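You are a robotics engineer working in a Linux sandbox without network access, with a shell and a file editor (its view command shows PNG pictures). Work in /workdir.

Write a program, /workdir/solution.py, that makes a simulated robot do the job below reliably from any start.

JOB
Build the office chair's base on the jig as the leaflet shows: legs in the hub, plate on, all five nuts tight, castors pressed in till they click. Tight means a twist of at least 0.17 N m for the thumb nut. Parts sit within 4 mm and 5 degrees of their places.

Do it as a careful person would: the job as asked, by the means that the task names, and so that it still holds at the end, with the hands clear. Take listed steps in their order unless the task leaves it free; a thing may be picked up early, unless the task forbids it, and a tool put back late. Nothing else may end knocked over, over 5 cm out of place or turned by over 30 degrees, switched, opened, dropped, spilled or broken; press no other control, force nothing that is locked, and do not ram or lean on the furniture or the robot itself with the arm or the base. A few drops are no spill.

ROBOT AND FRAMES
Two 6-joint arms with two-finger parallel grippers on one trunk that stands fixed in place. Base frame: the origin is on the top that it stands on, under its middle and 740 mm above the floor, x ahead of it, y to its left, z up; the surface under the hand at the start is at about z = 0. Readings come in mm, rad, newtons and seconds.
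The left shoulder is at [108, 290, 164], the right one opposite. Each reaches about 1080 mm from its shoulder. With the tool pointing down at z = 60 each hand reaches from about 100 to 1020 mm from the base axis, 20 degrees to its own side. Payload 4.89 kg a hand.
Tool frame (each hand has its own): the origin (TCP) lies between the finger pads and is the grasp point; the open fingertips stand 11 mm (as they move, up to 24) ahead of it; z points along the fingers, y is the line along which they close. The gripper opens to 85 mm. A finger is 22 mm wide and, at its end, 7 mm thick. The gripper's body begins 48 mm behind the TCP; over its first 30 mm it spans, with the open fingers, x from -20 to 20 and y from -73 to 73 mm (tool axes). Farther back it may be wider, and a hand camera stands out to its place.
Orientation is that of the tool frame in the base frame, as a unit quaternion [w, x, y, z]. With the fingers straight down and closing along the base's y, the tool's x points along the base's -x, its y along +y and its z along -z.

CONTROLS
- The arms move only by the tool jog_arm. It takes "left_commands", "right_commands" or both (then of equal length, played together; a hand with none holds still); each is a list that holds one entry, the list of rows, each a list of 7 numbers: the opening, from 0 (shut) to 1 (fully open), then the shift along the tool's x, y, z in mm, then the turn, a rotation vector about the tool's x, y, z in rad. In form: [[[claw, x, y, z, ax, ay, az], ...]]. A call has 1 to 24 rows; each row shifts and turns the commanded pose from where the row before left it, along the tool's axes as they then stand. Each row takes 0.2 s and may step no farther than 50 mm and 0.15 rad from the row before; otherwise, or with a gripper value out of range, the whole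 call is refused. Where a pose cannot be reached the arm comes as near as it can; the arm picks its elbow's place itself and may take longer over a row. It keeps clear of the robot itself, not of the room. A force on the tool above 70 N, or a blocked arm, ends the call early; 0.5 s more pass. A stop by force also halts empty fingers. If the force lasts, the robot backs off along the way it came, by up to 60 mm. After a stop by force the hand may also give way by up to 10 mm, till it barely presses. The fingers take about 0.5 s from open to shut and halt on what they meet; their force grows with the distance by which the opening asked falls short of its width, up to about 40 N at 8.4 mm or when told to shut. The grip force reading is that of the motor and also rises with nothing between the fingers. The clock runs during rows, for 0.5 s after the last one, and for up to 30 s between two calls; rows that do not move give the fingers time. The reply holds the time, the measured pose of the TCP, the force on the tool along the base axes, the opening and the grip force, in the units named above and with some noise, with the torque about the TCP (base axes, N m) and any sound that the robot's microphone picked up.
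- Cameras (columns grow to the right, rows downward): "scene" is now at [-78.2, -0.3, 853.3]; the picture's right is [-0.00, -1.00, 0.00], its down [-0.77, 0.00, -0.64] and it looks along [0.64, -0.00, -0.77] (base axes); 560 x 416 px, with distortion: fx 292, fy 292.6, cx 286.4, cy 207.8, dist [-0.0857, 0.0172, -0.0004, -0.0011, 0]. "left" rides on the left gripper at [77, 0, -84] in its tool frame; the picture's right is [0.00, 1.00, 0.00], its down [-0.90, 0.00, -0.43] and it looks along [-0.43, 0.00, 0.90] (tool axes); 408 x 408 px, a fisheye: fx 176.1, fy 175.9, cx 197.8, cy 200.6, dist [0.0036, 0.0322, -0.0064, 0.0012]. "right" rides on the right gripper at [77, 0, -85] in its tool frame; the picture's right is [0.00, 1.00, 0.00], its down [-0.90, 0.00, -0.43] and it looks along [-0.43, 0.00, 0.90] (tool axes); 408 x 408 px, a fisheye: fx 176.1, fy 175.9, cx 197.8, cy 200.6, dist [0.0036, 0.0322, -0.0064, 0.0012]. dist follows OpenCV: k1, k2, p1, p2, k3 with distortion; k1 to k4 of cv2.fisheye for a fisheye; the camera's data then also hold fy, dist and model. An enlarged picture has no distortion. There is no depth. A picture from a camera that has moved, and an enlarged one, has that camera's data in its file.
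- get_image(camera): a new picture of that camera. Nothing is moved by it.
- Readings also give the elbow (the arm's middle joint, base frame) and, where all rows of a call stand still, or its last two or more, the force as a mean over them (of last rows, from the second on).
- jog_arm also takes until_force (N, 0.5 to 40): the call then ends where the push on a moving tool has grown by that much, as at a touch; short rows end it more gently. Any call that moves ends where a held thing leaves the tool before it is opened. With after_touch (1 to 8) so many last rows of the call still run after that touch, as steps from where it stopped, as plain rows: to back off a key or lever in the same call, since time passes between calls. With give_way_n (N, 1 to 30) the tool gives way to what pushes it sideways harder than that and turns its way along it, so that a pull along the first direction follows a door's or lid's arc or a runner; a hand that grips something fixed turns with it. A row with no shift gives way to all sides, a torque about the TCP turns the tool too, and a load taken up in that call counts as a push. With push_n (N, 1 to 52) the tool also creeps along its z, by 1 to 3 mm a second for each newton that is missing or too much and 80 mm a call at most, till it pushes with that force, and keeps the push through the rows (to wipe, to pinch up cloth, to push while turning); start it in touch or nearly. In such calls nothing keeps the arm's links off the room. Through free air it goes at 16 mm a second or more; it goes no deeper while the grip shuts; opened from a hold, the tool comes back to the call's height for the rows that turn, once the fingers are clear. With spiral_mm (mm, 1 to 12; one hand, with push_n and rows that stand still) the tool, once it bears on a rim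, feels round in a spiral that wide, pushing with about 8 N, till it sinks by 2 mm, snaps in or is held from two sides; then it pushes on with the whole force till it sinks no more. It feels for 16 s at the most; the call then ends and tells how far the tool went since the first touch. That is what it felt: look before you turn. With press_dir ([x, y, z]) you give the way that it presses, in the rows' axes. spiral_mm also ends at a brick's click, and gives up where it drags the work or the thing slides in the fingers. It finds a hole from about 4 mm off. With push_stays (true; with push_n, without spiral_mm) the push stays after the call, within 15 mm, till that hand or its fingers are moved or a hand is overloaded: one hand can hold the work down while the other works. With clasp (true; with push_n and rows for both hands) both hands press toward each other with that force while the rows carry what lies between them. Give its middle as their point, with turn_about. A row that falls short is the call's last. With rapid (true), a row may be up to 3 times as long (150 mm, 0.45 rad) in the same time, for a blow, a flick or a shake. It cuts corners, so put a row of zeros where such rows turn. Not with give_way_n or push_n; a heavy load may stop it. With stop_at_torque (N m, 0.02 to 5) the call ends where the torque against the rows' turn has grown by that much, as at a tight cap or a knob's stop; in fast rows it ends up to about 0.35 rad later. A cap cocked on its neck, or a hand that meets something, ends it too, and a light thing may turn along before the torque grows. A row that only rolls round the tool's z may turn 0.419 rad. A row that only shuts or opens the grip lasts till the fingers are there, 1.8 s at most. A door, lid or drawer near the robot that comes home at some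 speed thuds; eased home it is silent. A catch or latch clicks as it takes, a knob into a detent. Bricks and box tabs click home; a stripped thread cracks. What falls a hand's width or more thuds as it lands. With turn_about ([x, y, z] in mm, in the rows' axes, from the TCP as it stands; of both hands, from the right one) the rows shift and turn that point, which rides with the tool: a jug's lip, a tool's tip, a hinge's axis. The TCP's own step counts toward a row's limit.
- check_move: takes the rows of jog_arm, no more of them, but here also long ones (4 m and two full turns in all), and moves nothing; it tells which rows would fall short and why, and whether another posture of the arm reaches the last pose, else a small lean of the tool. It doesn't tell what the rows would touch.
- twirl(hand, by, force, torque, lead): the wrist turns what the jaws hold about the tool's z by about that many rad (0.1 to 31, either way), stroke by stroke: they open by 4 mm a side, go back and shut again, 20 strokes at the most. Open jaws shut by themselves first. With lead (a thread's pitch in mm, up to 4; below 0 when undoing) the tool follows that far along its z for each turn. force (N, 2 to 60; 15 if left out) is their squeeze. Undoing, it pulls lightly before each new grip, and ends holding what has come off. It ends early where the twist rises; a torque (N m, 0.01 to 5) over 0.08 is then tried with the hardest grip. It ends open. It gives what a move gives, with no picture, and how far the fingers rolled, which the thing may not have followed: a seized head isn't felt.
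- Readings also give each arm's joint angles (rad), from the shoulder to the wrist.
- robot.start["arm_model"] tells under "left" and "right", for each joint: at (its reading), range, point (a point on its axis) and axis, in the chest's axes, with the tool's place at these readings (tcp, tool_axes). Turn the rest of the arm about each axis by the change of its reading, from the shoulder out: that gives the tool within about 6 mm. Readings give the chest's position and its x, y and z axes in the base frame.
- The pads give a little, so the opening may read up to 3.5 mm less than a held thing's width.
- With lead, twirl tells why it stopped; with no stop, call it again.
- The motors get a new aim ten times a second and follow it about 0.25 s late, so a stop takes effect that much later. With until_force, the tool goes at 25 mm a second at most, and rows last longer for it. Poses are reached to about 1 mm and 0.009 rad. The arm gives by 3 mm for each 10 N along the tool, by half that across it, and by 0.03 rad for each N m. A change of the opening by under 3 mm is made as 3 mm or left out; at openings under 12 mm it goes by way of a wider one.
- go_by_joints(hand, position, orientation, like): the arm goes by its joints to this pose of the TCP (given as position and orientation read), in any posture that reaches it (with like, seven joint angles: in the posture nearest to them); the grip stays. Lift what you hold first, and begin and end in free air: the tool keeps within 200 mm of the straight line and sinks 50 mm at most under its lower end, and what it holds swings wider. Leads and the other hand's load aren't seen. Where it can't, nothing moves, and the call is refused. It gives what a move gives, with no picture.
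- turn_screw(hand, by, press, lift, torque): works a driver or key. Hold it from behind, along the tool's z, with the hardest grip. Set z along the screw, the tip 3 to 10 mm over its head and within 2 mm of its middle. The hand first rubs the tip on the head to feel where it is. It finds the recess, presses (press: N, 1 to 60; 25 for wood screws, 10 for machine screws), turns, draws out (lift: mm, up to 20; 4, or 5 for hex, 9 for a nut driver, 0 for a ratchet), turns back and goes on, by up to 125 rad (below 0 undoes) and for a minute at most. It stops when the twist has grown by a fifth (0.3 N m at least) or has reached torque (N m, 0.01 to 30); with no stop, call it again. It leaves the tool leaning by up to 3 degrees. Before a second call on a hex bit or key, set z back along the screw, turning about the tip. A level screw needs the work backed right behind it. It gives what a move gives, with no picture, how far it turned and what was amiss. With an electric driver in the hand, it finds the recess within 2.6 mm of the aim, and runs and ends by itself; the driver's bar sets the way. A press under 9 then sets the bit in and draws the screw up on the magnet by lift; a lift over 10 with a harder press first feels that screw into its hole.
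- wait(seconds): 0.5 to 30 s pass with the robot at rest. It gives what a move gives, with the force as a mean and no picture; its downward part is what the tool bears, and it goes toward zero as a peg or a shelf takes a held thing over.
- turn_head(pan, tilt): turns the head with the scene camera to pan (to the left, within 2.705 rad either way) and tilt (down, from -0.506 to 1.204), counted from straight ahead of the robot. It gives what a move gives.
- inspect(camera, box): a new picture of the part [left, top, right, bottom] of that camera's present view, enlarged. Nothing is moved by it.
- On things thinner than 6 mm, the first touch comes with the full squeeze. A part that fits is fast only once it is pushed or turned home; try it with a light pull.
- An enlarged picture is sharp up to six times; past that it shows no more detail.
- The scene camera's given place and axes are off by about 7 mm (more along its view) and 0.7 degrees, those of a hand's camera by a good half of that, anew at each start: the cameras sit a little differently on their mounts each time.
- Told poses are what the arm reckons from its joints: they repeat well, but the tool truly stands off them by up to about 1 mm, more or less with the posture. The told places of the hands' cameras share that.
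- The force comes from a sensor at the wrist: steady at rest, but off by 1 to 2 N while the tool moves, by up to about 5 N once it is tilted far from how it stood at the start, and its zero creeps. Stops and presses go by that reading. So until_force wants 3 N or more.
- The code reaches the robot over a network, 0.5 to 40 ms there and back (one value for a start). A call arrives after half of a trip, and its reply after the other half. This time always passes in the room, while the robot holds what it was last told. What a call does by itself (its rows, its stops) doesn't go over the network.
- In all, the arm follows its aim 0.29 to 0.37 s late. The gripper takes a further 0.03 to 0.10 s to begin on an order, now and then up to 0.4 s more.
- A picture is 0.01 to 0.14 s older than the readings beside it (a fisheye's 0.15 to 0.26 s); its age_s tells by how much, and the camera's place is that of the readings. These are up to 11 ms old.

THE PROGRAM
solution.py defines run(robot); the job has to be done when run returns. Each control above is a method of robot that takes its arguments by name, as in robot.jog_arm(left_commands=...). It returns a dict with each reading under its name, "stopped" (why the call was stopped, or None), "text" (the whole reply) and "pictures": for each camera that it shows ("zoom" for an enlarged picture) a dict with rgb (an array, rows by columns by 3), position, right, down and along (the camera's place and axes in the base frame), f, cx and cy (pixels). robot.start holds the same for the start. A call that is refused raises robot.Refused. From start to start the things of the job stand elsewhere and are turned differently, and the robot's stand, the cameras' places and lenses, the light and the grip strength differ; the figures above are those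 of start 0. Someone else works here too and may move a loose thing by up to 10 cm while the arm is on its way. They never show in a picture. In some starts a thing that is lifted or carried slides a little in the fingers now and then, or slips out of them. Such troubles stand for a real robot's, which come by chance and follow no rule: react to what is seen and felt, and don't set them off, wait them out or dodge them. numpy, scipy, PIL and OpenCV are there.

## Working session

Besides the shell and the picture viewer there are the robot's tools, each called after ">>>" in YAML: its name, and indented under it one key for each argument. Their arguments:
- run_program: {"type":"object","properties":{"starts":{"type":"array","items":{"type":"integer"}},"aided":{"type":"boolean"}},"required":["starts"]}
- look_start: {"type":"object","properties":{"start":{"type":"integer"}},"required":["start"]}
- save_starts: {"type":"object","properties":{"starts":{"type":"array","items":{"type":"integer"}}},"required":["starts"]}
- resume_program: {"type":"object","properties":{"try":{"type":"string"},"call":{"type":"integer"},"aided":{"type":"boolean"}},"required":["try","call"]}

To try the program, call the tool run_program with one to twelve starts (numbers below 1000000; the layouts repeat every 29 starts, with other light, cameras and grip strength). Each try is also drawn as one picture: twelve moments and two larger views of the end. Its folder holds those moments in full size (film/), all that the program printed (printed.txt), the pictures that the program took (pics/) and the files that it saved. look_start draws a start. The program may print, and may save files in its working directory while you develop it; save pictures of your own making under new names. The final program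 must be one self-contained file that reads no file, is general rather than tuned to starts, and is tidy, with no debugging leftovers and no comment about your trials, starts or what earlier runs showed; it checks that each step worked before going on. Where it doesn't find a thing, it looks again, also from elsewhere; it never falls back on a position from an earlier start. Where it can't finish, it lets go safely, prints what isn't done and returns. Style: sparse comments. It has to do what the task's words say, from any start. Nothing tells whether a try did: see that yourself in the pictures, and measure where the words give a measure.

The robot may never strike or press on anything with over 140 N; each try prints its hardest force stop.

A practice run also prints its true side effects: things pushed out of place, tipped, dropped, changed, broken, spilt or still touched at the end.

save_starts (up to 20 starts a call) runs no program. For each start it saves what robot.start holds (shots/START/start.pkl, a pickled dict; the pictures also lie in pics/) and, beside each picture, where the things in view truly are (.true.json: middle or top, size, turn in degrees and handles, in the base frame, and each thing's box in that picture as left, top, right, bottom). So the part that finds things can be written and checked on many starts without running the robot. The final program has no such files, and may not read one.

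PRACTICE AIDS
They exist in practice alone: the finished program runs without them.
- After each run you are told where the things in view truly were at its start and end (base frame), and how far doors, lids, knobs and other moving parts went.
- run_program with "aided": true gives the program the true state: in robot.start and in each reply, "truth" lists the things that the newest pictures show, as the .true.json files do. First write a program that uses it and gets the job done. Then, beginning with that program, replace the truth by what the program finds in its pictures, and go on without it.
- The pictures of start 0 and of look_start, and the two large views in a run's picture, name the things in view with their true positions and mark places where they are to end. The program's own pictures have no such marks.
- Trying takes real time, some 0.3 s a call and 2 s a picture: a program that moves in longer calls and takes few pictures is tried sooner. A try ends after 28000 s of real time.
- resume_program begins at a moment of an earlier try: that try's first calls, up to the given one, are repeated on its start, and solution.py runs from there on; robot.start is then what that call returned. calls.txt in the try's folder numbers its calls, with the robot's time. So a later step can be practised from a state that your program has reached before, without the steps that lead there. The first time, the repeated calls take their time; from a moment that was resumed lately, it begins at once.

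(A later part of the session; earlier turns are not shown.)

```bash
cd /workdir/dev && cat src/h_job.py
```

```text
# ---------------------------------------------------------------- handling

# entry: the height over its seat at which a part first meets it; play: the height from which it may be let go;
# focus, radius: what to look at while it is held; twins: turns of it that look nearly alike
Joint = namedtuple("Joint", "entry play focus radius twins", defaults=[[np.eye(4)]])
JOINTS = {LEG: Joint(39, 3.5, (60, 0, -15), 85), PLATE: Joint(10, 3.5, (0, 0, -5), 90), CASTOR: Joint(22, 10, (8, 0, 10), 68),
          NUT: Joint(2, 5, (0, 0, 0), 50, [turn("z", angle) for angle in (0, -15, 15)])}
THREAD = 5.3
TORQUE = 0.26
PULL = 7.0
SEARCH = [(0, 0)] * 2 + [(radius, angle) for radius in (2.5, 4.5) for angle in range(0, 360, 60)]


def name(thing):
    return KINDS[thing.shape].name if thing.shape in KINDS else "leaflet"


def offset(shape, pose, goal):
    """How far a part is from home, measured at the mouth of its seat."""
    mouth = JOINTS[shape].focus[0], 0, 0
    return mouth - carry(inv(pose) @ goal, mouth)


def entered(shape, pose, goal):
    x, y, z = offset(shape, pose, goal)
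    return np.hypot(x, y) < 6 and -7 < z < JOINTS[shape].entry - 4 + 0.3 * lean(pose) and apart(pose, goal)[1] < 22


def seated(shape, pose, goal):
    step, play = untwist(inv(goal) @ pose), JOINTS[shape].play
    straight = np.degrees(norm(step[3:])) < 5 + 200 / shape.radius and (shape is not CASTOR or np.degrees(abs(step[5])) < 3.5)
    return norm(step[:2]) < play and -7 < step[2] < play and straight


class Hands:
    """Looks at, takes, fits and lets go of single things."""

    def __init__(self, robot):
        self.bench = Bench(robot)

    def look_at(self, point, distance, tilt=0):
        """Surveys the bench around a point with whichever camera gets there."""
        nearer = self.bench.nearer_arm(point)
        for arm in (nearer, nearer.other):
            if arm.regard(point, distance, tilt):
                return self.bench.survey(arm)

    def study(self, arm, thing):
        """Measures a loose thing from two sides; tells whether it is still there."""
        bench, kind = self.bench, KINDS[thing.shape]
        arm = next((arm for arm in (arm, arm.other) if arm.regard(thing.centre, kind.distance)), None)
        if arm is None:
            raise Trouble(f"no camera can be brought to the {kind.name}")
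        bench.survey(arm)
        if thing not in bench.things:
            return False
        pictures = [arm.picture(thing.centre, thing.shape.radius + 12)]
        if arm.regard(thing.centre, kind.distance, 30, unlike=pictures[0].eye):
            pictures.append(arm.picture(thing.centre, thing.shape.radius + 12))
        scenery = bench.around(thing)
        found = [fit(thing.shape, thing.pose, pictures, (5, 5, 3, 5, 5, 10), scenery=scenery),
                 bench.recognise(kind, thing.centre, pictures, scenery)]
        if likeliest(found).share < 0.65:
            perched = about(thing.centre, (shift(z=z) @ turn("x", x) @ turn("y", y)
                                           for z, x, y in box(range(-14, 36, 7), range(-24, 25, 8), range(-24, 25, 8))))
            found += [fit(thing.shape, pose, pictures, (5, 5, 5, 7, 7, 10), scenery=scenery)
                      for pose in search(thing.shape, np.array(perched) @ thing.pose, pictures, kind.span / 2, kind.step / 2, scenery)]
        thing.pose, share, evidence = likeliest(found)
        if share < SURE or evidence < kind.evidence * np.sqrt(len(pictures)):
            bench.things.remove(thing)
        elif thing.shape is CASTOR:
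            self.stand_up(thing)
        return thing in bench.things

    def stand_up(self, castor):
        """A castor whose axle is where a socket would hold it stands upright in that socket."""
        for fifth in FIFTHS:
            socket = self.bench.hub.pose @ fifth @ SOCKET
            pose = socket @ turn("z", heading(inv(socket) @ castor.pose))
            offset = carry(castor.pose, AXLE) - carry(pose, AXLE)
            if norm(offset) < 10 and lean(castor.pose) < 20:
                castor.pose = shift(*offset) @ pose

    def glance(self, arm, thing, slack=(1.5, 1.5, 0.1, 0.3, 0.3, 1)):
        """Measures the thing in one picture, with this slack across and along the line of sight; tells whether it is there."""
        picture, scenery = arm.picture(thing.centre, thing.shape.radius + 12), self.bench.around(thing)
        sight = frame(thing.centre, Rotation.align_vectors([unit(thing.centre - picture.eye)], [[0, 0, 1]])[0].as_matrix())
        found = fit(thing.shape, thing.pose, [picture], slack, (3, 1.5, 0.8), scenery, sight)
        if found.share < 0.6:
            found = likeliest([found] + [fit(thing.shape, thing.pose @ twin, [picture], np.maximum(slack, (4, 4, 1, 2, 2, 5)),
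                                             (7, 5, 3, 1.5, 0.8), scenery, sight) for twin in JOINTS[thing.shape].twins])
        if found.share >= SURE:
            thing.pose = found.pose
        return found.share >= SURE

    def approach(self, arm, thing, grasp):
        """Brings the open fingers round the thing, after a last look at where it is."""
        arm.claw, tool = (grasp.width + PLAY) / 85, thing.pose @ grasp.pose
        arm.travel(tool @ shift(z=-BACK))
        if thing.shape in KINDS and not self.glance(arm, thing):
            raise Trouble(f"the {name(thing)} is no longer where it was")
        if arm.line(frame((thing.pose @ grasp.pose)[:3, 3], tool[:3, :3]), stride=5, rest=1, until_force=8):
            arm.back_off()
            raise Trouble(f"the fingers met something by the {name(thing)}")

    def take(self, arm, thing, grasp):
        self.approach(arm, thing, grasp)
        stopped = arm.grip(0)
        arm.load, arm.hold, arm.grasp = thing, inv(grasp.pose), grasp
        if stopped or thing.shape in KINDS and abs(arm.width - grasp.width) > 5:
            arm.let_go()
            raise Trouble(f"the fingers did not close well on the {name(thing)}")

    def lift(self, arm):
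        """Raises the load, after drawing it out from under whatever overhangs it."""
        things, load = without(self.bench.things, arm.load), placed(arm.hold, arm.load.shape.skin())
        start = shift(z=3) @ arm.aim
        asides = [turn("z", angle) @ shift(way) @ turn("z", -angle) for way in (15, 30, 50) for angle in range(0, 360, 30)]
        ways = [[*between(start, aside @ start, np.linspace(0, 1, 6)), *(shift(z=z) @ aside @ start for z in np.linspace(7, BACK - 3, 6))]
                for aside in [np.eye(4), *asides]]
        way = next((way for way in ways if arm.clearance(np.array(way), arm.width, things, load, most=5.0).min() > -2), ways[0])
        if (way is not ways[0] and arm.jog(way[:6], until_force=14) or arm.line(way[-1], stride=5, until_force=14)) and arm.holding:
            thing = arm.let_go()
            raise Trouble(f"the {name(thing)} is caught")
        arm.check_load()

    def measure_hold(self, arm):
        """Finds how the part sits in the fingers, where it may have slid; gives the picture."""
        arm.check_load()
        thing, joint, tool = arm.load, JOINTS[arm.load.shape], arm.pose
        if thing.shape is CASTOR and arm.width < arm.grasp.width - 1.7:
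            raise Trouble("the castor has rolled between the fingers")
        picture = arm.picture(carry(tool @ arm.hold, joint.focus), joint.radius)
        pads = tool @ shift(z=fingertip(arm.width) - 12)

        def fitted(pose, slack):
            return likeliest(fit(thing.shape, pose @ twin, [picture], (1.5, 0.8, *slack), (3, 1.5, 0.8), pivot=pads) for twin in joint.twins)

        found = fitted(tool @ arm.hold, (0.5, 1, 0.3, 5) if thing.shape is NUT else (1.5, 1, thing.shape.radius / 50, 1.5))
        if found.share < 0.65:
            slid = [pads @ shift(x, 0, z) @ turn("y", angle) @ inv(pads) @ tool @ arm.hold
                    for x, z, angle in itertools.product(range(-18, 19, 3), range(-9, 25, 3), range(-24, 25, 4))]
            slid = likeliest(fitted(pose, (1.5, 3, 4, 3)) for pose in search(thing.shape, slid, [picture], 0, 2.5))
            found = slid if slid.share > found.share + 0.12 else found
        if found.share < 0.4:
            raise Trouble(f"the {name(thing)} does not show clearly in the fingers")
        spun = heading(inv(tool @ arm.hold) @ found.pose) if thing.shape is NUT else 0
        thing.pose = found.pose @ turn("z", -spun)
        arm.hold = inv(tool) @ thing.pose
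        return picture

    def efforts(self, arm, poses):
        """The cost of bringing the load to each of these poses, as it now sits in the fingers."""
        grasp = Grasp(inv(arm.hold), arm.width, 0)
        return awkwardness(arm, arm.load.shape, poses, [grasp], without(self.bench.things, arm.load))[:, 0]

    def hover(self, arm, place, height):
        """Holds the part over the place; gives the place as the hand's camera sees it."""
        for _ in range(3):
            before = arm.hold
            arm.travel(shift(z=height) @ place.pose @ inv(arm.hold))
            picture = self.measure_hold(arm)
            if np.max(np.divide(apart(before, arm.hold), (5, 6))) < 1:
                break
            if self.efforts(arm, [place.pose])[0] == np.inf:
                raise Trouble(f"the {name(arm.load)} has slid too far in the fingers")
        base = place.base
        if base is None:
            return place.pose
        scenery = [thing for thing in self.bench.around() if thing.shape is not base.shape]
        pose, _, evidence = fit(base.shape, base.pose, [picture], (1.5, 1.5, 0.1, 0.05, 0.05, 0.3), (3, 1.5, 0.8), scenery,
                                shift(*carry(place.pose, JOINTS[arm.load.shape].focus)))
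        return pose @ inv(base.pose) @ place.pose if evidence > 15 else place.pose

    def set_down(self, arm, place):
        goal = self.hover(arm, place, 30) @ inv(arm.hold)
        arm.line(shift(z=-8) @ goal, stride=3, until_force=4)

    def insert(self, arm, place):
        """Lowers the held part into its seat; feels for the way in where it bears on the rim, and squares it where it jams."""
        shape, goal = arm.load.shape, place.pose
        entry, play, *_ = JOINTS[shape]

        def height():
            arm.check_load()
            return offset(shape, arm.pose @ arm.hold, goal)[2]

        inside = entered(shape, arm.pose @ arm.hold, goal)
        for _ in range(4):
            if inside:
                square = goal @ shift(*offset(shape, arm.pose @ arm.hold, goal))
                if self.efforts(arm, [square, goal]).max() == np.inf:
                    break
                arm.line(square @ inv(arm.hold), stride=2, until_force=15)
            else:
                goal = self.hover(arm, place, entry + 16)
                arm.line(shift(z=entry + 5) @ goal @ inv(arm.hold), rest=1)
            arm.line(shift(z=-3 - height()) @ arm.aim, stride=2.5, until_force=5)
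            if height() > play:
                arm.press(10, spiral_mm=4)
                self.measure_hold(arm)
            if height() <= play or self.bench.clicked:
                return
            inside = entered(shape, arm.pose @ arm.hold, goal)
            if not inside:
                arm.line(shift(z=entry + 16 - height()) @ arm.aim, stride=5)
        if inside:
            arm.let_go()
        raise Trouble(f"the {KINDS[shape].name} does not go into its seat")

    def carry_to(self, arm, thing, grasp, place):
        self.take(arm, thing, grasp)
        self.bench.clicked = False
        if place.base is None:
            self.lift(arm)
            self.set_down(arm, place)
        elif thing.shape is NUT:
            self.lift(arm)
            self.start_thread(arm, place)
        elif not (thing.shape is CASTOR and self.swivel(arm, place)):
            if not entered(thing.shape, thing.pose, place.pose):
                self.lift(arm)
            self.insert(arm, place)
        arm.let_go()
        if self.bench.clicked and thing.shape is CASTOR and place.base is not None:
            thing.loose = False
            raise Trouble("the castor has clicked in early")

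    def swivel(self, arm, place):
        """Turns the held castor to the place, if it stands in that socket already and the hand has room."""
        pose, things = arm.aim @ arm.hold, without(self.bench.things, arm.load)
        angle = heading(inv(pose) @ place.pose)
        for whole in (angle, angle - 360 * np.sign(angle)) * bool(seated(CASTOR, pose @ turn("z", angle), place.pose)):
            turns = about(pose[:3, 3], (turn("z", part) for part in np.linspace(0, whole, int(abs(whole) / 7) + 2)))
            poses = np.array(turns) @ arm.aim
            if abs(np.diff(arm.solve(poses)[0], axis=0)).max() < 0.4 and arm.clearance(poses, arm.width, things).min() > 1:
                arm.jog(poses[1:], rest=1, give_way_n=4)
                return True
        return False

    def holds_fast(self, arm, free):
        """Tries the part that the hand presses on with a light pull; free is what the hand weighed before."""
        arm.line(shift(z=PULL) @ arm.aim, stride=1.5)
        fast = arm.weigh() < free - 2.5
        if fast:
            arm.line(shift(z=-PULL / 2) @ arm.aim, rest=1)
        return fast

    def start_thread(self, arm, place):
        """Turns the held nut back and forth under a light push, here and round about, until the thread has caught."""
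        things = without(self.bench.things, arm.load)
        for radius, angle in SEARCH:
            goal = self.hover(arm, place, 18)
            arm.line(shift(*carry(turn("z", angle), (radius, 0, 6))) @ goal @ inv(arm.hold))
            free = arm.weigh()
            arm.line(shift(z=-10) @ arm.aim, stride=1, until_force=3)
            nut = arm.aim @ arm.hold
            for pace in (6, 4, 2):
                poses = np.array([nut @ turn("z", pace * k) @ inv(arm.hold) for k in (1, 2, 1, 0, -1, -2, -3)])
                if arm.clearance(np.vstack([poses, poses[-1:] @ shift(z=-BACK / 2)]), arm.width + PLAY, things).min() > 0:
                    break
            arm.press(6, poses)
            arm.check_load()
            if self.holds_fast(arm, free):
                return
            arm.line(shift(z=12) @ arm.aim)
        raise Trouble("the thumb nut does not catch the thread")

    def press_home(self, arm):
        """Presses the held castor ever harder, until it has clicked or the fingers slip; tells whether it is fast."""
        bench, top, free = self.bench, arm.pose[2, 3], arm.weigh()
        for force in range(16, 53, 4):
            arm.press(force)
            if bench.clicked or arm.pose[2, 3] < top - 15:
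                break
        arm.press(2)
        return bench.clicked or self.holds_fast(arm, free)

    def twirl(self, arm, angle):
        """Turns the nut between the fingers until it resists or has made this angle; gives why it stopped."""
        rolled, stopped = 0.0, None
        while not stopped and rolled < abs(angle) - 1:
            reply = self.bench.call("twirl", hand=arm.side, by=float(np.sign(angle) * min(31, abs(angle) - rolled)),
< truncated lines 286-391 >
...pot - point))
        while spots and any(bench.missing(kind) for kind in kinds):
            self.look_at(spots.pop(0), 340, tilt)
        self.misses += any(bench.missing(kind) for kind in kinds)

    def fit_leg(self, fifth):
        self.mount(LEGS, [Place(self.bench.hub.pose @ fifth, self.bench.hub)]).loose = False

    def fit_plate(self):
        self.mount(PLATES, [Place(self.bench.hub.pose @ fifth, self.bench.hub) for fifth in FIFTHS]).loose = False

    def fit_nut(self, fifth):
        hub = self.bench.hub.pose
        seat = hub @ fifth @ STUD @ shift(z=3)
        nut = self.mount(NUTS, [Place(seat @ shift(z=THREAD) @ turn("z", angle), Thing(PLATE, hub)) for angle in range(0, 360, 15)])
        self.tighten(nut, seat)
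        nut.loose = False

    def fit_castor(self, fifth):
        """The wheels trail outward as the leaflet draws them, unless no arm can set them so."""
        bench, leg = self.bench, Thing(LEG, self.bench.hub.pose @ fifth)
        if any(thing.shape is CASTOR and not thing.loose and apart(thing.pose, leg.pose @ SOCKET)[0] < 30 for thing in bench.things):
            return
        castor = self.mount(CASTORS, [Place(leg.pose @ SOCKET @ turn("z", angle), leg, SWIVEL_COST * (angle != 0))
                                      for angle in range(0, 360, 30)])
        # A grip on the wheels' flat faces squares the castor up, and it presses hardest.
        others = Counter({(arm, grasp): 10 for arm in bench.arms for grasp in GRASPS[CASTOR] if grasp.width != FLATS})
        seat = Place(castor.pose)
        self.move = cost, _, arm, grasp, _ = plan(bench.arms, bench.things, [castor], [seat], [], self.dislikes + others)
        if cost == np.inf:
            raise Trouble("no hand gets at the castor to press it")
        # Pinched aslant by one wheel, it turns a little under the push; the hand leads by as much.
        lead = -14 * grasp.pose[1, 2] * grasp.pose[0, 1] * grasp.pose[2, 1]
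        self.take(arm, castor, Grasp(turn("z", lead) @ grasp.pose, grasp.width, grasp.cost))
        clicked = self.press_home(arm)
        arm.let_go()
        castor.pose, castor.loose, bench.clicked = seat.pose, not clicked, False
        if not clicked:
            self.dislikes += others
            raise Trouble("the castor did not click")

    def mount(self, kind, goals):
        """Brings a part of this kind to one of the goals, by as many moves as that takes."""
        for _ in range(10):
            if self.bench.reading["time"] > self.deadline:
                break
            move = self.next_move(kind, goals)
            if move is None:
                continue
            _, thing, arm, grasp, place = self.move = move
            final = any(place is goal for goal in goals)
            if not (final and seated(kind.shape, thing.pose, place.pose)):
                self.carry_to(arm, thing, grasp, place)
                if not final:
                    continue
                seen = self.glance(arm, thing, (3, 3, 1.5, 1.5, 1.5, 20 if kind is NUTS else 3))
                place = min(goals, key=lambda goal: apart(goal.pose, thing.pose)[1])
                if not (seen and seated(kind.shape, thing.pose, place.pose)):
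                    raise Trouble(f"the {kind.name} does not lie in its seat")
            thing.pose = shift(*(thing.centre - carry(place.pose, thing.shape.centre))) @ place.pose
            return thing
        raise Trouble(f"no {kind.name} could be brought to its seat")

    def next_move(self, kind, goals):
        """A move of a freshly measured part; None where the bench had to be changed or seen anew first."""
        bench, future = self.bench, Thing(kind.shape, goals[0].pose)
        hindering = sorted((thing for thing in bench.loose() if self.crowds(thing, future) or self.shuts_in(thing, future)),
                           key=lambda thing: -thing.centre[2])
        parts = [thing for thing in hindering if thing.shape is kind.shape][-1:] or bench.loose(kind)
        if not parts:
            self.look_for([kind], goals[0].pose[:3, 3])
            if not bench.loose(kind):
                raise Trouble(f"a {kind.name} is missing")
            return None
        for thing in hindering:
            if thing not in parts:
                return self.put_aside(thing)
        move = self.best_move(bench.things, parts, goals)
        if move.cost > 2.5 * REGRASP_COST and self.make_room(move, parts, goals):
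            return None
        if move.cost == np.inf:
            parts = [thing for thing in parts if thing in bench.things and self.study(bench.nearer_arm(thing.centre), thing)]
            if parts and self.best_move(bench.things, parts, goals).cost == np.inf:
                self.draw_free(parts)
            return None
        if not self.study(move.arm, move.thing):
            return None
        there = [goal for goal in goals if seated(kind.shape, move.thing.pose, goal.pose) and goal.cost < move.cost + 1]
        move = self.best_move(bench.things, [move.thing], there or goals)
        return move if move.cost < np.inf else None

    def best_move(self, things, parts, goals):
        move = plan(self.bench.arms, things, parts, goals, [], self.dislikes)
        if move.cost < REGRASP_COST + 2:
            return move
        stops = self.open_places(parts[0], parts[0].centre, on_board=parts[0].shape is NUT) + self.free_seats(parts, goals[0])
        move = plan(self.bench.arms, things, parts, goals, stops, self.dislikes)
        if move.cost < np.inf or len(parts) == 1:
            return move
        return min((self.best_move(things, [part], goals) for part in parts), key=lambda move: move.cost)

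    def crowds(self, thing, other):
        """Whether the thing is in the other's way or under it."""
        return min(gap(placed(shift(z=z) @ thing.pose, thing.shape.skin()), [other]).min() for z in (0, 15, 30, 45)) < 6

    def shuts_in(self, thing, other):
        """Whether the thing would be much harder to take with the other beside it."""
        if gap(placed(thing.pose, thing.shape.skin()), [other], 130).min() > 120:
            return False
        grasps, fixed = GRASPS[thing.shape], [each for each in self.bench.things if not each.loose]
        now, later = (min(np.min(awkwardness(arm, thing.shape, [thing.pose], grasps, things) + [grasp.cost for grasp in grasps])
                          for arm in self.bench.arms) for things in (fixed, [*fixed, other]))
        return later > max(now + 3, 6)

    def open_places(self, thing, near, at_need=None, on_board=False):
        """Ways to lay the thing steadily, or at need with this side up, on the open table or on the board between the legs."""
        bench, radius = self.bench, thing.shape.radius
        things = bench.around(thing) + [Thing(LEG, bench.hub.pose @ fifth) for fifth in FIFTHS]
        points = carry(bench.jig.pose, box(np.arange(radius - 195, 265 - radius, 25), np.arange(radius - 560, 610 - radius, 25), [0]))
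        room = np.min([gap(np.c_[points + (0, 0, z), 0 * points[:, 0]], things, radius + 70) for z in (6, 40, 75)], axis=0) - radius
        spots = []
        for spacing, k in itertools.product((180, 45), np.argsort(norm(points - near, axis=1) / 15 - room)):
            if len(spots) < 3 and room[k] > 10 and all(norm(points[k] - spot) > spacing for spot in spots):
                spots.append(points[k])
        for fifth in FIFTHS * on_board:
            point = carry(bench.jig.pose @ fifth, (-170, 0, 12))
            if all(norm(other.centre - point) > other.shape.radius + radius + 20 for other in without(bench.loose(), thing)):
                spots.append(point)
        kind = KINDS[thing.shape]
        rests = [resting(thing.shape, up) for up in kind.ups[:kind.steady]]
        rests = [(rest, (carry(rest, thing.shape.centre)[2] / 60) ** 2) for rest in rests]
        if at_need is not None:
            rests.append((resting(thing.shape, at_need), 8))
        return [Place(shift(*spot) @ turn("z", angle) @ rest, cost=0.3 * rank + cost)
                for rank, spot in enumerate(spots) for rest, cost in rests for angle in range(0, 360, 30 if kind is LEGS else 60)]

    def free_seats(self, parts, goal):
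        """Seats in which a leg or a castor can be taken anew; in the goal's own socket a castor has only to be swivelled."""
        bench, shape = self.bench, parts[0].shape
        others = [thing for thing in bench.things if thing.shape in KINDS and [thing] != parts]
        legs = [Thing(LEG, bench.hub.pose @ fifth) for fifth in FIFTHS]
        if shape is LEG:
            return [Place(leg.pose, bench.hub, 2.0) for leg in legs
                    if not any(self.crowds(thing, leg) if thing.loose else norm(thing.centre - leg.centre) < 30 for thing in others)]
        return [Place(leg.pose @ SOCKET @ turn("z", angle), leg, -2.0 if apart(leg.pose @ SOCKET, goal.pose)[0] < 30 else 2.0)
                for leg in legs for angle in range(0, 360, 30)
                if shape is CASTOR and all(apart(thing.pose, leg.pose @ SOCKET)[0] > 30 for thing in others)]

    def put_aside(self, thing):
        bench = self.bench
        if self.study(bench.nearer_arm(thing.centre), thing):
            places = self.open_places(thing, thing.centre, thing.pose[2, :3])
            move = plan(bench.arms, bench.things, [thing], places, [], self.dislikes) if places else None
            if move is None or move.cost == np.inf:
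                return self.draw_free([thing])
            self.move = move
            self.carry_to(move.arm, thing, move.grasp, move.place)

    def draw_free(self, parts):
        """Drags one of these parts, which no grasp fits, into the open."""
        bench = self.bench
        drag, thing = max(((best_drag(bench, thing), thing) for thing in parts), key=lambda pair: pair[0].gain)
        if not drag.gain:
            raise Trouble(f"no hand gets at the {name(thing)}")
        self.drag(*drag[1:])
        thing.pose = shift(*drag.step) @ thing.pose
        self.study(drag.arm, thing)

    def in_the_way(self, goal):
        """The things that the leaflet would run into if it were slid to the goal."""
        leaflet = self.bench.leaflet
        swept = placed(between(leaflet.pose, goal, np.linspace(0, 1, 12)), np.c_[LEAFLET.edges[:, :3], 0 * LEAFLET.edges[:, 0]])
        return [thing for thing in self.bench.around(leaflet)
                if gap(swept.reshape(-1, 4), [thing]).min() < min(5, gap(swept[0], [thing]).min() - 1)]

    def move_leaflet(self, goal):
        for thing in self.in_the_way(goal):
            if thing in self.bench.loose():
                self.put_aside(thing)
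        self.slide_leaflet(goal)

    def make_room(self, move, parts, goals):
        """Slides the leaflet aside or moves a neighbour away where that makes the job much easier."""
        bench = self.bench
        others = without(bench.things, bench.leaflet)
        least, best, best_pose = self.best_move(others, parts, goals).cost, move.cost - REGRASP_COST, None
        for x, y in sorted(itertools.product((0, -25), range(-200, 201, 40)), key=lambda step: abs(step[1]) - 9 * step[0]):
            if best < least + 2 or least == np.inf or x and best_pose is not None:
                break
            pose = shift(*bench.jig.pose[:3, :2] @ (x, y)) @ self.leaflet_home
            met = self.in_the_way(pose)
            if all(thing.loose for thing in met) and self.leaflet_move(pose).cost < np.inf:
                cost = self.best_move([*others, Thing(LEAFLET, pose)], parts, goals).cost + 3 * len(met)
                if cost < best - 1:
                    best, best_pose = cost, pose
        if best_pose is not None:
            self.move_leaflet(best_pose)
            return True
        if move.cost == np.inf:
            points = np.array([goals[0].pose[:3, 3], *(part.centre for part in parts)])
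            neighbours = [thing for thing in bench.loose() if thing not in parts]
            for thing in sorted(neighbours, key=lambda thing: norm(points - thing.centre, axis=1).min())[:4]:
                if self.best_move(without(bench.things, thing), parts, goals).cost < np.inf:
                    self.put_aside(thing)
                    return True
        return False

    def lay_down(self, arm):
        """Lays what the hand holds on an open place, or lowers it where it is if it gets to none."""
        places = self.open_places(arm.load, carry(arm.mirror, (650, -400, 0)), -arm.hold[2, :3])
        with contextlib.suppress(Trouble, ValueError):
            costs = self.efforts(arm, [place.pose for place in places]) + [place.cost for place in places]
            if costs.min() < np.inf and not arm.line(shift(z=25) @ arm.aim, stride=5, until_force=14):
                arm.travel(shift(z=35) @ places[np.argmin(costs)].pose @ inv(arm.hold))
        if arm.holding:
            arm.line(shift(z=-arm.aim[2, 3]) @ arm.aim, stride=3, until_force=4)
            arm.let_go()

    def recover(self):
        """Empties the hands and looks again at where the trouble was."""
        bench, move, self.move = self.bench, self.move, None
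        for arm in bench.arms:
            if arm.load is not None and not arm.load.loose:
                arm.let_go()
            elif arm.holding:
                self.lay_down(arm)
            if arm.load is not None:
                bench.things.remove(arm.load)
                arm.load = None
        if move:
            self.dislikes[move.arm, move.grasp] += 2
            point = move.arm.pose[:3, 3] * (1, 1, 0)
            self.look_at(point, 340)
            self.look_for([kind for kind in KINDS.values() if kind.shape is move.thing.shape], point)

    def attempt(self, label, action, *arguments):
        for _ in range(ATTEMPTS):
            try:
                self.recover()
                action(*arguments)
                self.dislikes, self.move, self.deadline = Counter(), None, self.bench.reading["time"] + PATIENCE
                return True
            except (Trouble, ValueError, IndexError, cv2.error) as trouble:
                print(f"{label}: {trouble}")
        return False

    def tidy_up(self):
        bench = self.bench
        if self.leaflet_home is not None and apart(bench.leaflet.pose, self.leaflet_home)[0] > 15:
            self.move_leaflet(self.leaflet_home)
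        for arm in bench.arms:
            arm.claw = 1.0
            arm.make_way()


def run(robot):
    job = Job(robot)
    steps = job.steps
    while steps:
        # Steps of one kind may be done in any order, so one that keeps failing waits for the others.
        done = next((step for step in steps * ROUNDS if step[1] == steps[0][1] and job.attempt(*step)), None)
        if done is None:
            break
        steps.remove(done)
    if not job.attempt("tidying up", job.tidy_up):
        steps.append(("tidying up",))
    print("Not done: " + ", ".join(step[0] for step in steps) if steps else "The base is built.")
```

```bash
cd /workdir/dev && sed -n 283,394p src/h_job.py
```

```text
        rolled, stopped = 0.0, None
        while not stopped and rolled < abs(angle) - 1:
            reply = self.bench.call("twirl", hand=arm.side, by=float(np.sign(angle) * min(31, abs(angle) - rolled)),
                                    lead=float(np.sign(angle)), torque=TORQUE if angle > 0 else 2 * TORQUE)
            rolled, stopped = rolled + max(abs(reply.get("fingers rolled", 0)), 1), reply["stopped"]
        arm.aim = arm.pose
        arm.grip(24 + PLAY)
        arm.back_off()
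        return stopped or ""

    def tighten(self, nut, seat):
        """Runs the nut down its stud to the torque, and sees that it has come down on the plate."""
        bench = self.bench
        nut.pose = seat @ shift(z=np.clip((inv(seat) @ nut.pose)[2, 3], 0, THREAD)) @ turn("z", heading(inv(seat) @ nut.pose))
        grasps = [grasp for grasp in GRASPS[NUT] if lean(grasp.pose) > 179 and grasp.cost < 1]
        costs = [awkwardness(arm, NUT, [nut.pose], grasps, without(bench.things, nut))[0]
                 + norm(arm.solve(nut.pose @ np.array([grasp.pose for grasp in grasps]))[0] - arm.joints, axis=1) / 4
                 for arm in bench.arms]
        k, g = np.unravel_index(np.argmin(costs), np.shape(costs))
        if costs[k][g] == np.inf:
            raise Trouble("no hand gets straight over the thumb nut")
        arm = bench.arms[k]
        self.approach(arm, nut, grasps[g])
        above = nut.pose @ grasps[g].pose @ shift(z=-BACK)
        stopped = self.twirl(arm, 2 * np.pi * (THREAD + 2.5))
        arm.travel(above)
        picture = arm.picture(nut.centre, NUT.radius + 10)
        nut.pose, share, _ = likeliest([fit(NUT, nut.pose @ shift(z=-drop) @ turn("z", angle), [picture], (0.3, 0.3, 2, 0.5, 0.5, 8),
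                                            (2, 1.2, 0.8), bench.around(nut)) for drop in (0, 2.5, 5) for angle in (0, 15, 30)])
        if "torque" not in stopped or share < SURE:
            raise Trouble("the thumb nut did not come tight")
        if (inv(seat) @ nut.pose)[2, 3] > THREAD / 2:
            self.approach(arm, nut, min(grasps, key=lambda grasp: apart(nut.pose @ grasp.pose, above)[1]))
            self.twirl(arm, -2 * np.pi * (THREAD / 2 + 1))
            raise Trouble("the thumb nut stuck above the plate")

    def drag(self, arm, tool, step):
        """Presses the shut fingertips on a thing and draws it along."""
        arm.claw = 0.0
        arm.travel(tool @ shift(z=-BACK / 2))
        arm.line(shift(z=4) @ tool)
        if arm.line(shift(z=-12) @ tool, stride=1.5, until_force=3):
            arm.press(6, between(arm.aim, shift(*step) @ arm.aim, np.linspace(0, 1, int(norm(step) / 4))[1:]))
        arm.line(shift(z=8) @ arm.aim)
        arm.back_off()

    def measure_leaflet(self):
        bench, pictures = self.bench, []
        for arm, y in ((bench.right, -80), (bench.left, 80)):
            if arm.regard(carry(bench.leaflet.pose, (50, y, 0)), 520):
                pictures.append(arm.picture())
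        if pictures:
            bench.find_leaflet(pictures)

    def leaflet_move(self, goal):
        bench = self.bench
        stops = [Place(pose) for pose in between(bench.leaflet.pose, goal, (0.3, 0.5, 0.7))]
        return plan(bench.arms, bench.things, [bench.leaflet], [Place(goal)], stops, Counter())

    def slide_leaflet(self, goal):
        for _ in range(4):
            cost, leaflet, arm, grasp, place = self.leaflet_move(goal)
            if cost == np.inf:
                raise Trouble("the leaflet is out of reach")
            self.take(arm, leaflet, grasp)
            for pose in (shift(z=4) @ leaflet.pose, shift(z=4) @ place.pose, place.pose):
                if arm.line(pose @ grasp.pose, stride=5, until_force=8):
                    break
            arm.let_go()
            self.measure_leaflet()
            if apart(leaflet.pose, goal)[0] < 15:
                return
        raise Trouble("the leaflet did not slide to where it should")


# ---------------------------------------------------------------- the job

SWIVEL_COST = 40.0
ATTEMPTS, ROUNDS, PATIENCE = 4, 3, 1800
SWEEPS = [(0, 0, 0), (80, 60, 30), (-40, -80, 15), (0, 0, 45)]


class Job(Hands):
    def __init__(self, robot):
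        super().__init__(robot)
        self.dislikes, self.move, self.leaflet_home = Counter(), None, None
        self.misses, self.deadline = 0, np.inf
        self.steps = [("finding the jig", self.get_bearings)]
        self.steps += [(f"leg {n}", self.fit_leg, FIFTHS[k]) for n, k in enumerate((1, 2, 0, 3, 4), 1)]
        self.steps += [("clamp plate", self.fit_plate)]
        self.steps += [(f"thumb nut {n}", self.fit_nut, FIFTHS[k]) for n, k in enumerate((0, 2, 4, 1, 3), 1)]
        self.steps += [(f"castor {n}", self.fit_castor, FIFTHS[k]) for n, k in enumerate((0, 4, 1, 3, 2), 1)]

    def get_bearings(self):
        bench = self.bench
        bench.find_jig()
        self.measure_leaflet()
        for arm in bench.arms:
            bench.calibrate(arm)
        self.measure_leaflet()
        self.leaflet_home = bench.leaflet.pose
        for x, y in ((-30, -400), (-20, 170), (-200, 380), (100, 400)):
            self.look_at(carry(bench.jig.pose, (x, y, 0)), 380)
        self.look_for(KINDS.values(), carry(bench.jig.pose, (0, -400 if bench.missing(LEGS) else 400, 0)))

    def look_for(self, kinds, point):
        """Goes over the table, outward from a point, until no part of these kinds is missing; after a miss, with other views."""
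        bench, (x, y, tilt) = self.bench, SWEEPS[self.misses % len(SWEEPS)]
        spots = sorted(carry(bench.jig.pose, box((-330, -90, 150), range(-480, 481, 240), [0]) + (x, y, 0)), key=lambda spot: norm(spot - point))
        while spots and any(bench.missing(kind) for kind in kinds):
            self.look_at(spots.pop(0), 340, tilt)
        self.misses += any(bench.missing(kind) for kind in kinds)
```

```bash
cd /workdir/dev && cat src/b_shapes.py src/c_models.py
```

```text
# ---------------------------------------------------------------- shapes

def box(x, y, z):
    return np.array(list(itertools.product(x, y, z)), float)


def circle(centre, axis, radius, angles):
    """Points on a circle about a coordinate axis, with their outward directions."""
    k = "xyz".index(axis)
    outward = np.zeros((len(angles), 3))
    outward[:, (k + 1) % 3], outward[:, (k + 2) % 3] = np.cos(np.radians(angles)), np.sin(np.radians(angles))
    return np.asarray(centre, float) + radius * outward, outward


def drum(centre, axis, radius, ends, sides=16):
    along = np.eye(3)["xyz".index(axis)]
    rim = circle(centre, axis, radius, np.arange(sides) * 360 / sides)[0]
    return np.vstack([rim + end * along for end in ends])


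class Shape:
    """Convex solids for hiding and clearance, and the edges that show in a picture."""

    def __init__(self, spacing=4.0):
        self.spacing = spacing
        self.solids, self.tubes = [], []
        self.corners, self.edges = np.zeros((0, 3)), np.zeros((0, 9))

    def solid(self, points):
        hull = ConvexHull(points)
        self.solids.append((np.unique(hull.equations.round(5), axis=0), hull.min_bound, hull.max_bound))
        self.corners = np.vstack([self.corners, hull.points[hull.vertices]])
        self.centre = (self.corners.min(0) + self.corners.max(0)) / 2
        self.radius = norm(self.corners - self.centre, axis=1).max()
        return self

    def _samples(self, a, b):
        count = max(1, round(norm(b - a) / self.spacing))
        points = a + (b - a) * ((np.arange(count) + 0.5) / count)[:, None]
        return np.c_[points, np.tile(unit(b - a), (count, 1)), np.zeros((count, 3))]

    def line(self, *points, bright=(0, 0, 0)):
        """bright points to the lighter side where that is known."""
        points = np.array(points, float)
        rows = np.vstack([self._samples(a, b) for a, b in zip(points, points[1:])])
        rows[:, 6:] = bright
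        self.edges = np.vstack([self.edges, rows])

    def ring(self, centre, axis, radius, span=(0, 360), bright=0):
        """bright is 1 where the outside is known to be the lighter side, -1 for the inside."""
        turns = (span[1] - span[0]) / 360
        count = round(turns * max(12, 2 * np.pi * radius / self.spacing))
        points, outward = circle(centre, axis, radius, span[0] + 360 * turns * (np.arange(count) + 0.5) / count)
        tangents = np.cross(np.eye(3)["xyz".index(axis)], outward)
        self.edges = np.vstack([self.edges, np.c_[points, tangents, bright * outward]])

    def tube(self, a, b, radius, arc=(0, 0, 0)):
        """A round outline; where it is not a whole tube, arc points from the axis to its chord, in radii."""
        self.tubes.append((self._samples(np.array(a, float), np.array(b, float)), radius, np.array(arc)))

    def skin(self):
        """Points on the surface, as balls of no size."""
        points = np.vstack([self.corners[::1 + len(self.corners) // 60], self.edges[::1 + len(self.edges) // 60, :3]])
        return np.c_[points, np.zeros(len(points))]

    def hides(self, points, eye, skin=0.5):
        rays = eye - points
        hidden = np.zeros(len(points), bool)
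        for planes, _, _ in self.solids:
            height = points @ planes[:, :3].T + planes[:, 3] + skin
            rate = rays @ planes[:, :3].T + 1e-9
            crossing = -height / rate
            enter = np.where(rate < 0, crossing, 0).max(1).clip(0)
            hidden |= enter < np.where(rate > 0, crossing, 1).min(1).clip(None, 1)
        return hidden

    def outline(self, eye):
        """Rows of point, tangent and lighter side for the edges seen from eye, in the shape's frame."""
        rows = [self.edges]
        for samples, radius, arc in self.tubes:
            sight = eye - samples[0, :3]
            sight -= samples[0, 3:6] * (sight @ samples[0, 3:6])
            cosine = min(radius / max(norm(sight), 1e-6), 1.0)
            for side in (-1, 1):
                offset = cosine * unit(sight) + side * np.sqrt(1 - cosine ** 2) * np.cross(samples[0, 3:6], unit(sight))
                if offset @ arc >= arc @ arc:
                    rows.append(samples + np.r_[radius * offset, np.zeros(6)])
        rows = np.vstack(rows)
        return rows[~self.hides(rows[:, :3], eye)]

    def distance(self, points, reach):
        """A lower bound of the distance to the surface, below zero inside; looked at up to reach."""
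        distance = np.full(len(points), np.inf)
        near = np.flatnonzero(norm(points - self.centre, axis=1) < self.radius + reach)
        for planes, low, high in self.solids:
            outside = norm(np.maximum(low - points[near], points[near] - high).clip(0), axis=1)
            close = outside < reach[near]
            gap = (points[near[close]] @ planes[:, :3].T + planes[:, 3]).max(1)
            gap = np.where(gap > 0, np.maximum(gap, outside[close]), gap)
            distance[near[close]] = np.minimum(distance[near[close]], gap)
        return distance


# ---------------------------------------------------------------- the parts and the bench

FIFTHS = [turn("z", 72 * k) for k in range(5)]
HUB_TOP = 62.0
STUD = turn("z", 36) @ shift(57.3)
SOCKET = shift(253.1, 0, 20.7)
AXLE = np.array([20.0, 0.0, 35.0])


def leg_shape():
    """In the hub's frame, as mounted along x."""
    shape = Shape(5)
    cuts = [(38.8, 18.5, 0, -39), (75.8, 12, 0, -39), (93.3, 24, 1.9, -29.4), (240.8, 17.75, 13.3, -5.1)]
    keel = [(38.8, 18.5, -39), (75.8, 12, -39), (93.3, 15.8, -37.5), (240.8, 9.5, -13.2)]
    sections = [np.vstack([box([x], [-half, half], [top, foot]), box([x], [-narrow, narrow], [low])])
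                for (x, half, top, foot), (_, narrow, low) in zip(cuts, keel)]
    for pair in zip(sections, sections[1:]):
        shape.solid(np.vstack(pair))
    socket = SOCKET[:3, 3]
    shape.solid(drum(socket, "z", 17.8, (-27, 0)))
    shape.ring(socket, "z", 17.8)
    shape.ring(socket, "z", 5.6, bright=1)
    shape.tube(socket - (0, 0, 20), socket, 17.8)
    shape.line((38.8, -18.5, 0), (38.8, 18.5, 0))

    def deck(x, y):
        return x, y, np.interp(x, (93.3, 240.8), (1.9, 13.3))

    for side in (-1, 1):
        shape.line(*[(x, side * half, top) for x, half, top, _ in cuts])
        shape.line(*[(x, side * half, foot) for x, half, _, foot in cuts])
        shape.line(*[(x, side * narrow, low) for x, narrow, low in keel[1:]])
        shape.line((38.8, side * 18.5, 0), (38.8, side * 18.5, -39))
        shape.line(deck(98.2, side * 15), deck(228.3, side * 15), bright=(0, side, 0))
        for near in 98.2 + 33.08 * np.arange(4):
            far = near + 30.88
            shape.line(deck(near, side * 2), deck(near, side * 13), bright=(-1, 0, 0))
            shape.line(deck(far, side * 2), deck(far, side * 13), bright=(1, 0, 0))
    return shape


def plate_shape():
    shape = Shape(5)
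    shape.solid(drum((0, 0, 0), "z", 74, (0, 3), 30)).solid(drum((0, 0, 0), "z", 28, (3, 17)))
    shape.ring((0, 0, 3), "z", 74)
    shape.ring((0, 0, 17), "z", 28)
    shape.ring((0, 0, 17), "z", 25)
    for fifth in FIFTHS:
        shape.ring(carry(fifth @ STUD, (0, 0, 3)), "z", 3.5)
    return shape


def nut_shape():
    shape = Shape(2)
    shape.solid(drum((0, 0, 0), "z", 11.6, (9.5, 21))).solid(drum((0, 0, 0), "z", 6.7, (0, 9.5)))
    angles = np.arange(33) * 360 / 32
    lobes = circle((0, 0, 0), "z", 11.75 + 0.55 * np.cos(np.radians(8 * angles))[:, None], angles)[0]
    for height in (9.5, 21):
        shape.line(*(lobes + (0, 0, height)))
    shape.ring((0, 0, 0), "z", 6.7)
    shape.tube((0, 0, 0), (0, 0, 9.5), 6.7)
    return shape


def castor_shape():
    """From the collar's seat, z toward the wheels and y along their axle."""
    shape = Shape(3)
    hood = circle(AXLE, "y", 28.5, np.linspace(93, 242, 7))[0]
    for side in (-1, 1):
        across = np.array([0, side, 0])
        shape.solid(np.vstack([drum(AXLE, "y", 25, (12 * side, 17 * side), 20), drum(AXLE, "y", 23.2, (7.4 * side, 24 * side), 20)]))
        shape.ring(AXLE + 24 * across, "y", 23.3, bright=-1)
        shape.ring(AXLE + 24 * across, "y", 17.6, bright=1)
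        shape.ring(AXLE + 22 * across, "y", 28.5, (93, 242))
        shape.ring(AXLE + 7.4 * across, "y", 23.1, (-80, 80))
        shape.tube(AXLE + 9.5 * across, AXLE + 21.5 * across, 24.8)
    shape.solid(np.vstack([hood + (0, 22, 0), hood - (0, 22, 0)]))
    shape.tube(AXLE - (0, 22, 0), AXLE + (0, 22, 0), 28.5, arc=(hood[[0, -1]].mean(0) - AXLE) / 28.5)
    for end in (*hood[[0, -1]], *circle(AXLE, "y", 26, (93, 242))[0]):
        shape.line(end - (0, 22, 0), end + (0, 22, 0))
    shape.solid(drum((0, 0, 0), "z", 5.5, (-22, 0), 10)).solid(drum((0, 0, 0), "z", 8.4, (0, 33), 10))
    shape.tube((0, 0, -19), (0, 0, 0), 5.5)
    shape.tube((0, 0, 2), (0, 0, 26), 8.3)
    for height, radius in ((-22, 3.8), (2, 8.3)):
        shape.ring((0, 0, height), "z", radius)
    return shape


def hub_shape():
    """From the middle of its top."""
    shape = Shape(4)
    shape.solid(drum((0, 0, 0), "z", 74, (-HUB_TOP, -40), 20))
    shape.solid(np.vstack([carry(fifth, box([38.3], [-19.2, 19.2], [-40, 0])) for fifth in FIFTHS]))
    shape.ring((0, 0, -3.8), "z", 23.1)
    for k, fifth in enumerate(FIFTHS):
        shape.line(*carry(fifth, [(72.8, -13.3, 0), (38.3, -19.2, 0), (38.3, 19.2, 0), (72.8, 13.3, 0)]))
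        shape.ring((0, 0, 0), "z", 74, (72 * k + 10.4, 72 * k + 61.6))
        wedge = np.vstack([circle((0, 0, 0), "z", 74, np.linspace(10.4, 61.6, 5))[0],
                           circle((0, 0, 0), "z", 42.8, [26.6, 45.4])[0]])
        shape.solid(carry(fifth, np.vstack([wedge, wedge - (0, 0, 40)])))
        shape.solid(carry(fifth @ STUD, drum((0, 0, 0), "z", 3, (0, 10), 6)))
    return shape


def jig_shape():
    """The board, its five blocks and the strip beside it, from the table under the hub."""
    shape = Shape(12)
    shape.solid(np.vstack([carry(fifth, box([-218], [-150, 150], [0, 12])) for fifth in FIFTHS]))
    for fifth in FIFTHS:
        shape.solid(carry(fifth, box([206, 241], [-20, 20], [12, 47])))
        shape.line(*carry(fifth, [(-218, -140, 12), (-218, 140, 12)]))
    return shape.solid(box([-223, 156], [316, 354], [0, 28.5]))


def leaflet_shape():
    """The leaflet on its stand, from the middle of its lower edge."""
    shape = Shape(14)
    shape.solid(np.vstack([box([0, -3], [-210, 210], [4]), box([-151, -154], [-210, 210], [263])]))
    shape.solid(box([-190, 0], [-210, 210], [0, 4]))
    shape.line((0, -210, 4), (-151, -210, 263), (-151, 210, 263), (0, 210, 4), (0, -210, 4))
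    shape.line((-20, -210, 4), (-190, -210, 4), (-190, 210, 4), (-20, 210, 4))
    for side in (-131, 131):
        shape.solid(np.vstack([box([-180, 0], [side - 1, side + 1], [4]), box([-122], [side - 1, side + 1], [205])]))
        shape.line((-40, side + np.sign(side), 4), (-180, side + np.sign(side), 4))
    return shape


LEG, PLATE, NUT, CASTOR = leg_shape(), plate_shape(), nut_shape(), castor_shape()
HUB, JIG, LEAFLET = hub_shape(), jig_shape(), leaflet_shape()
ROOM = Shape().solid(box([-2000, 2000], [-2000, 2000], [-100, 0])).solid(box([-2000, 2000], [-900, -630], [0, 2000]))
MAST = Shape().solid(box([-160, 20], [-60, 60], [0, 950]))
PARKED = Shape().solid(box([270, 510], [-480, -235], [365, 700])).solid(box([-180, 165], [-510, -175], [0, 700]))
```

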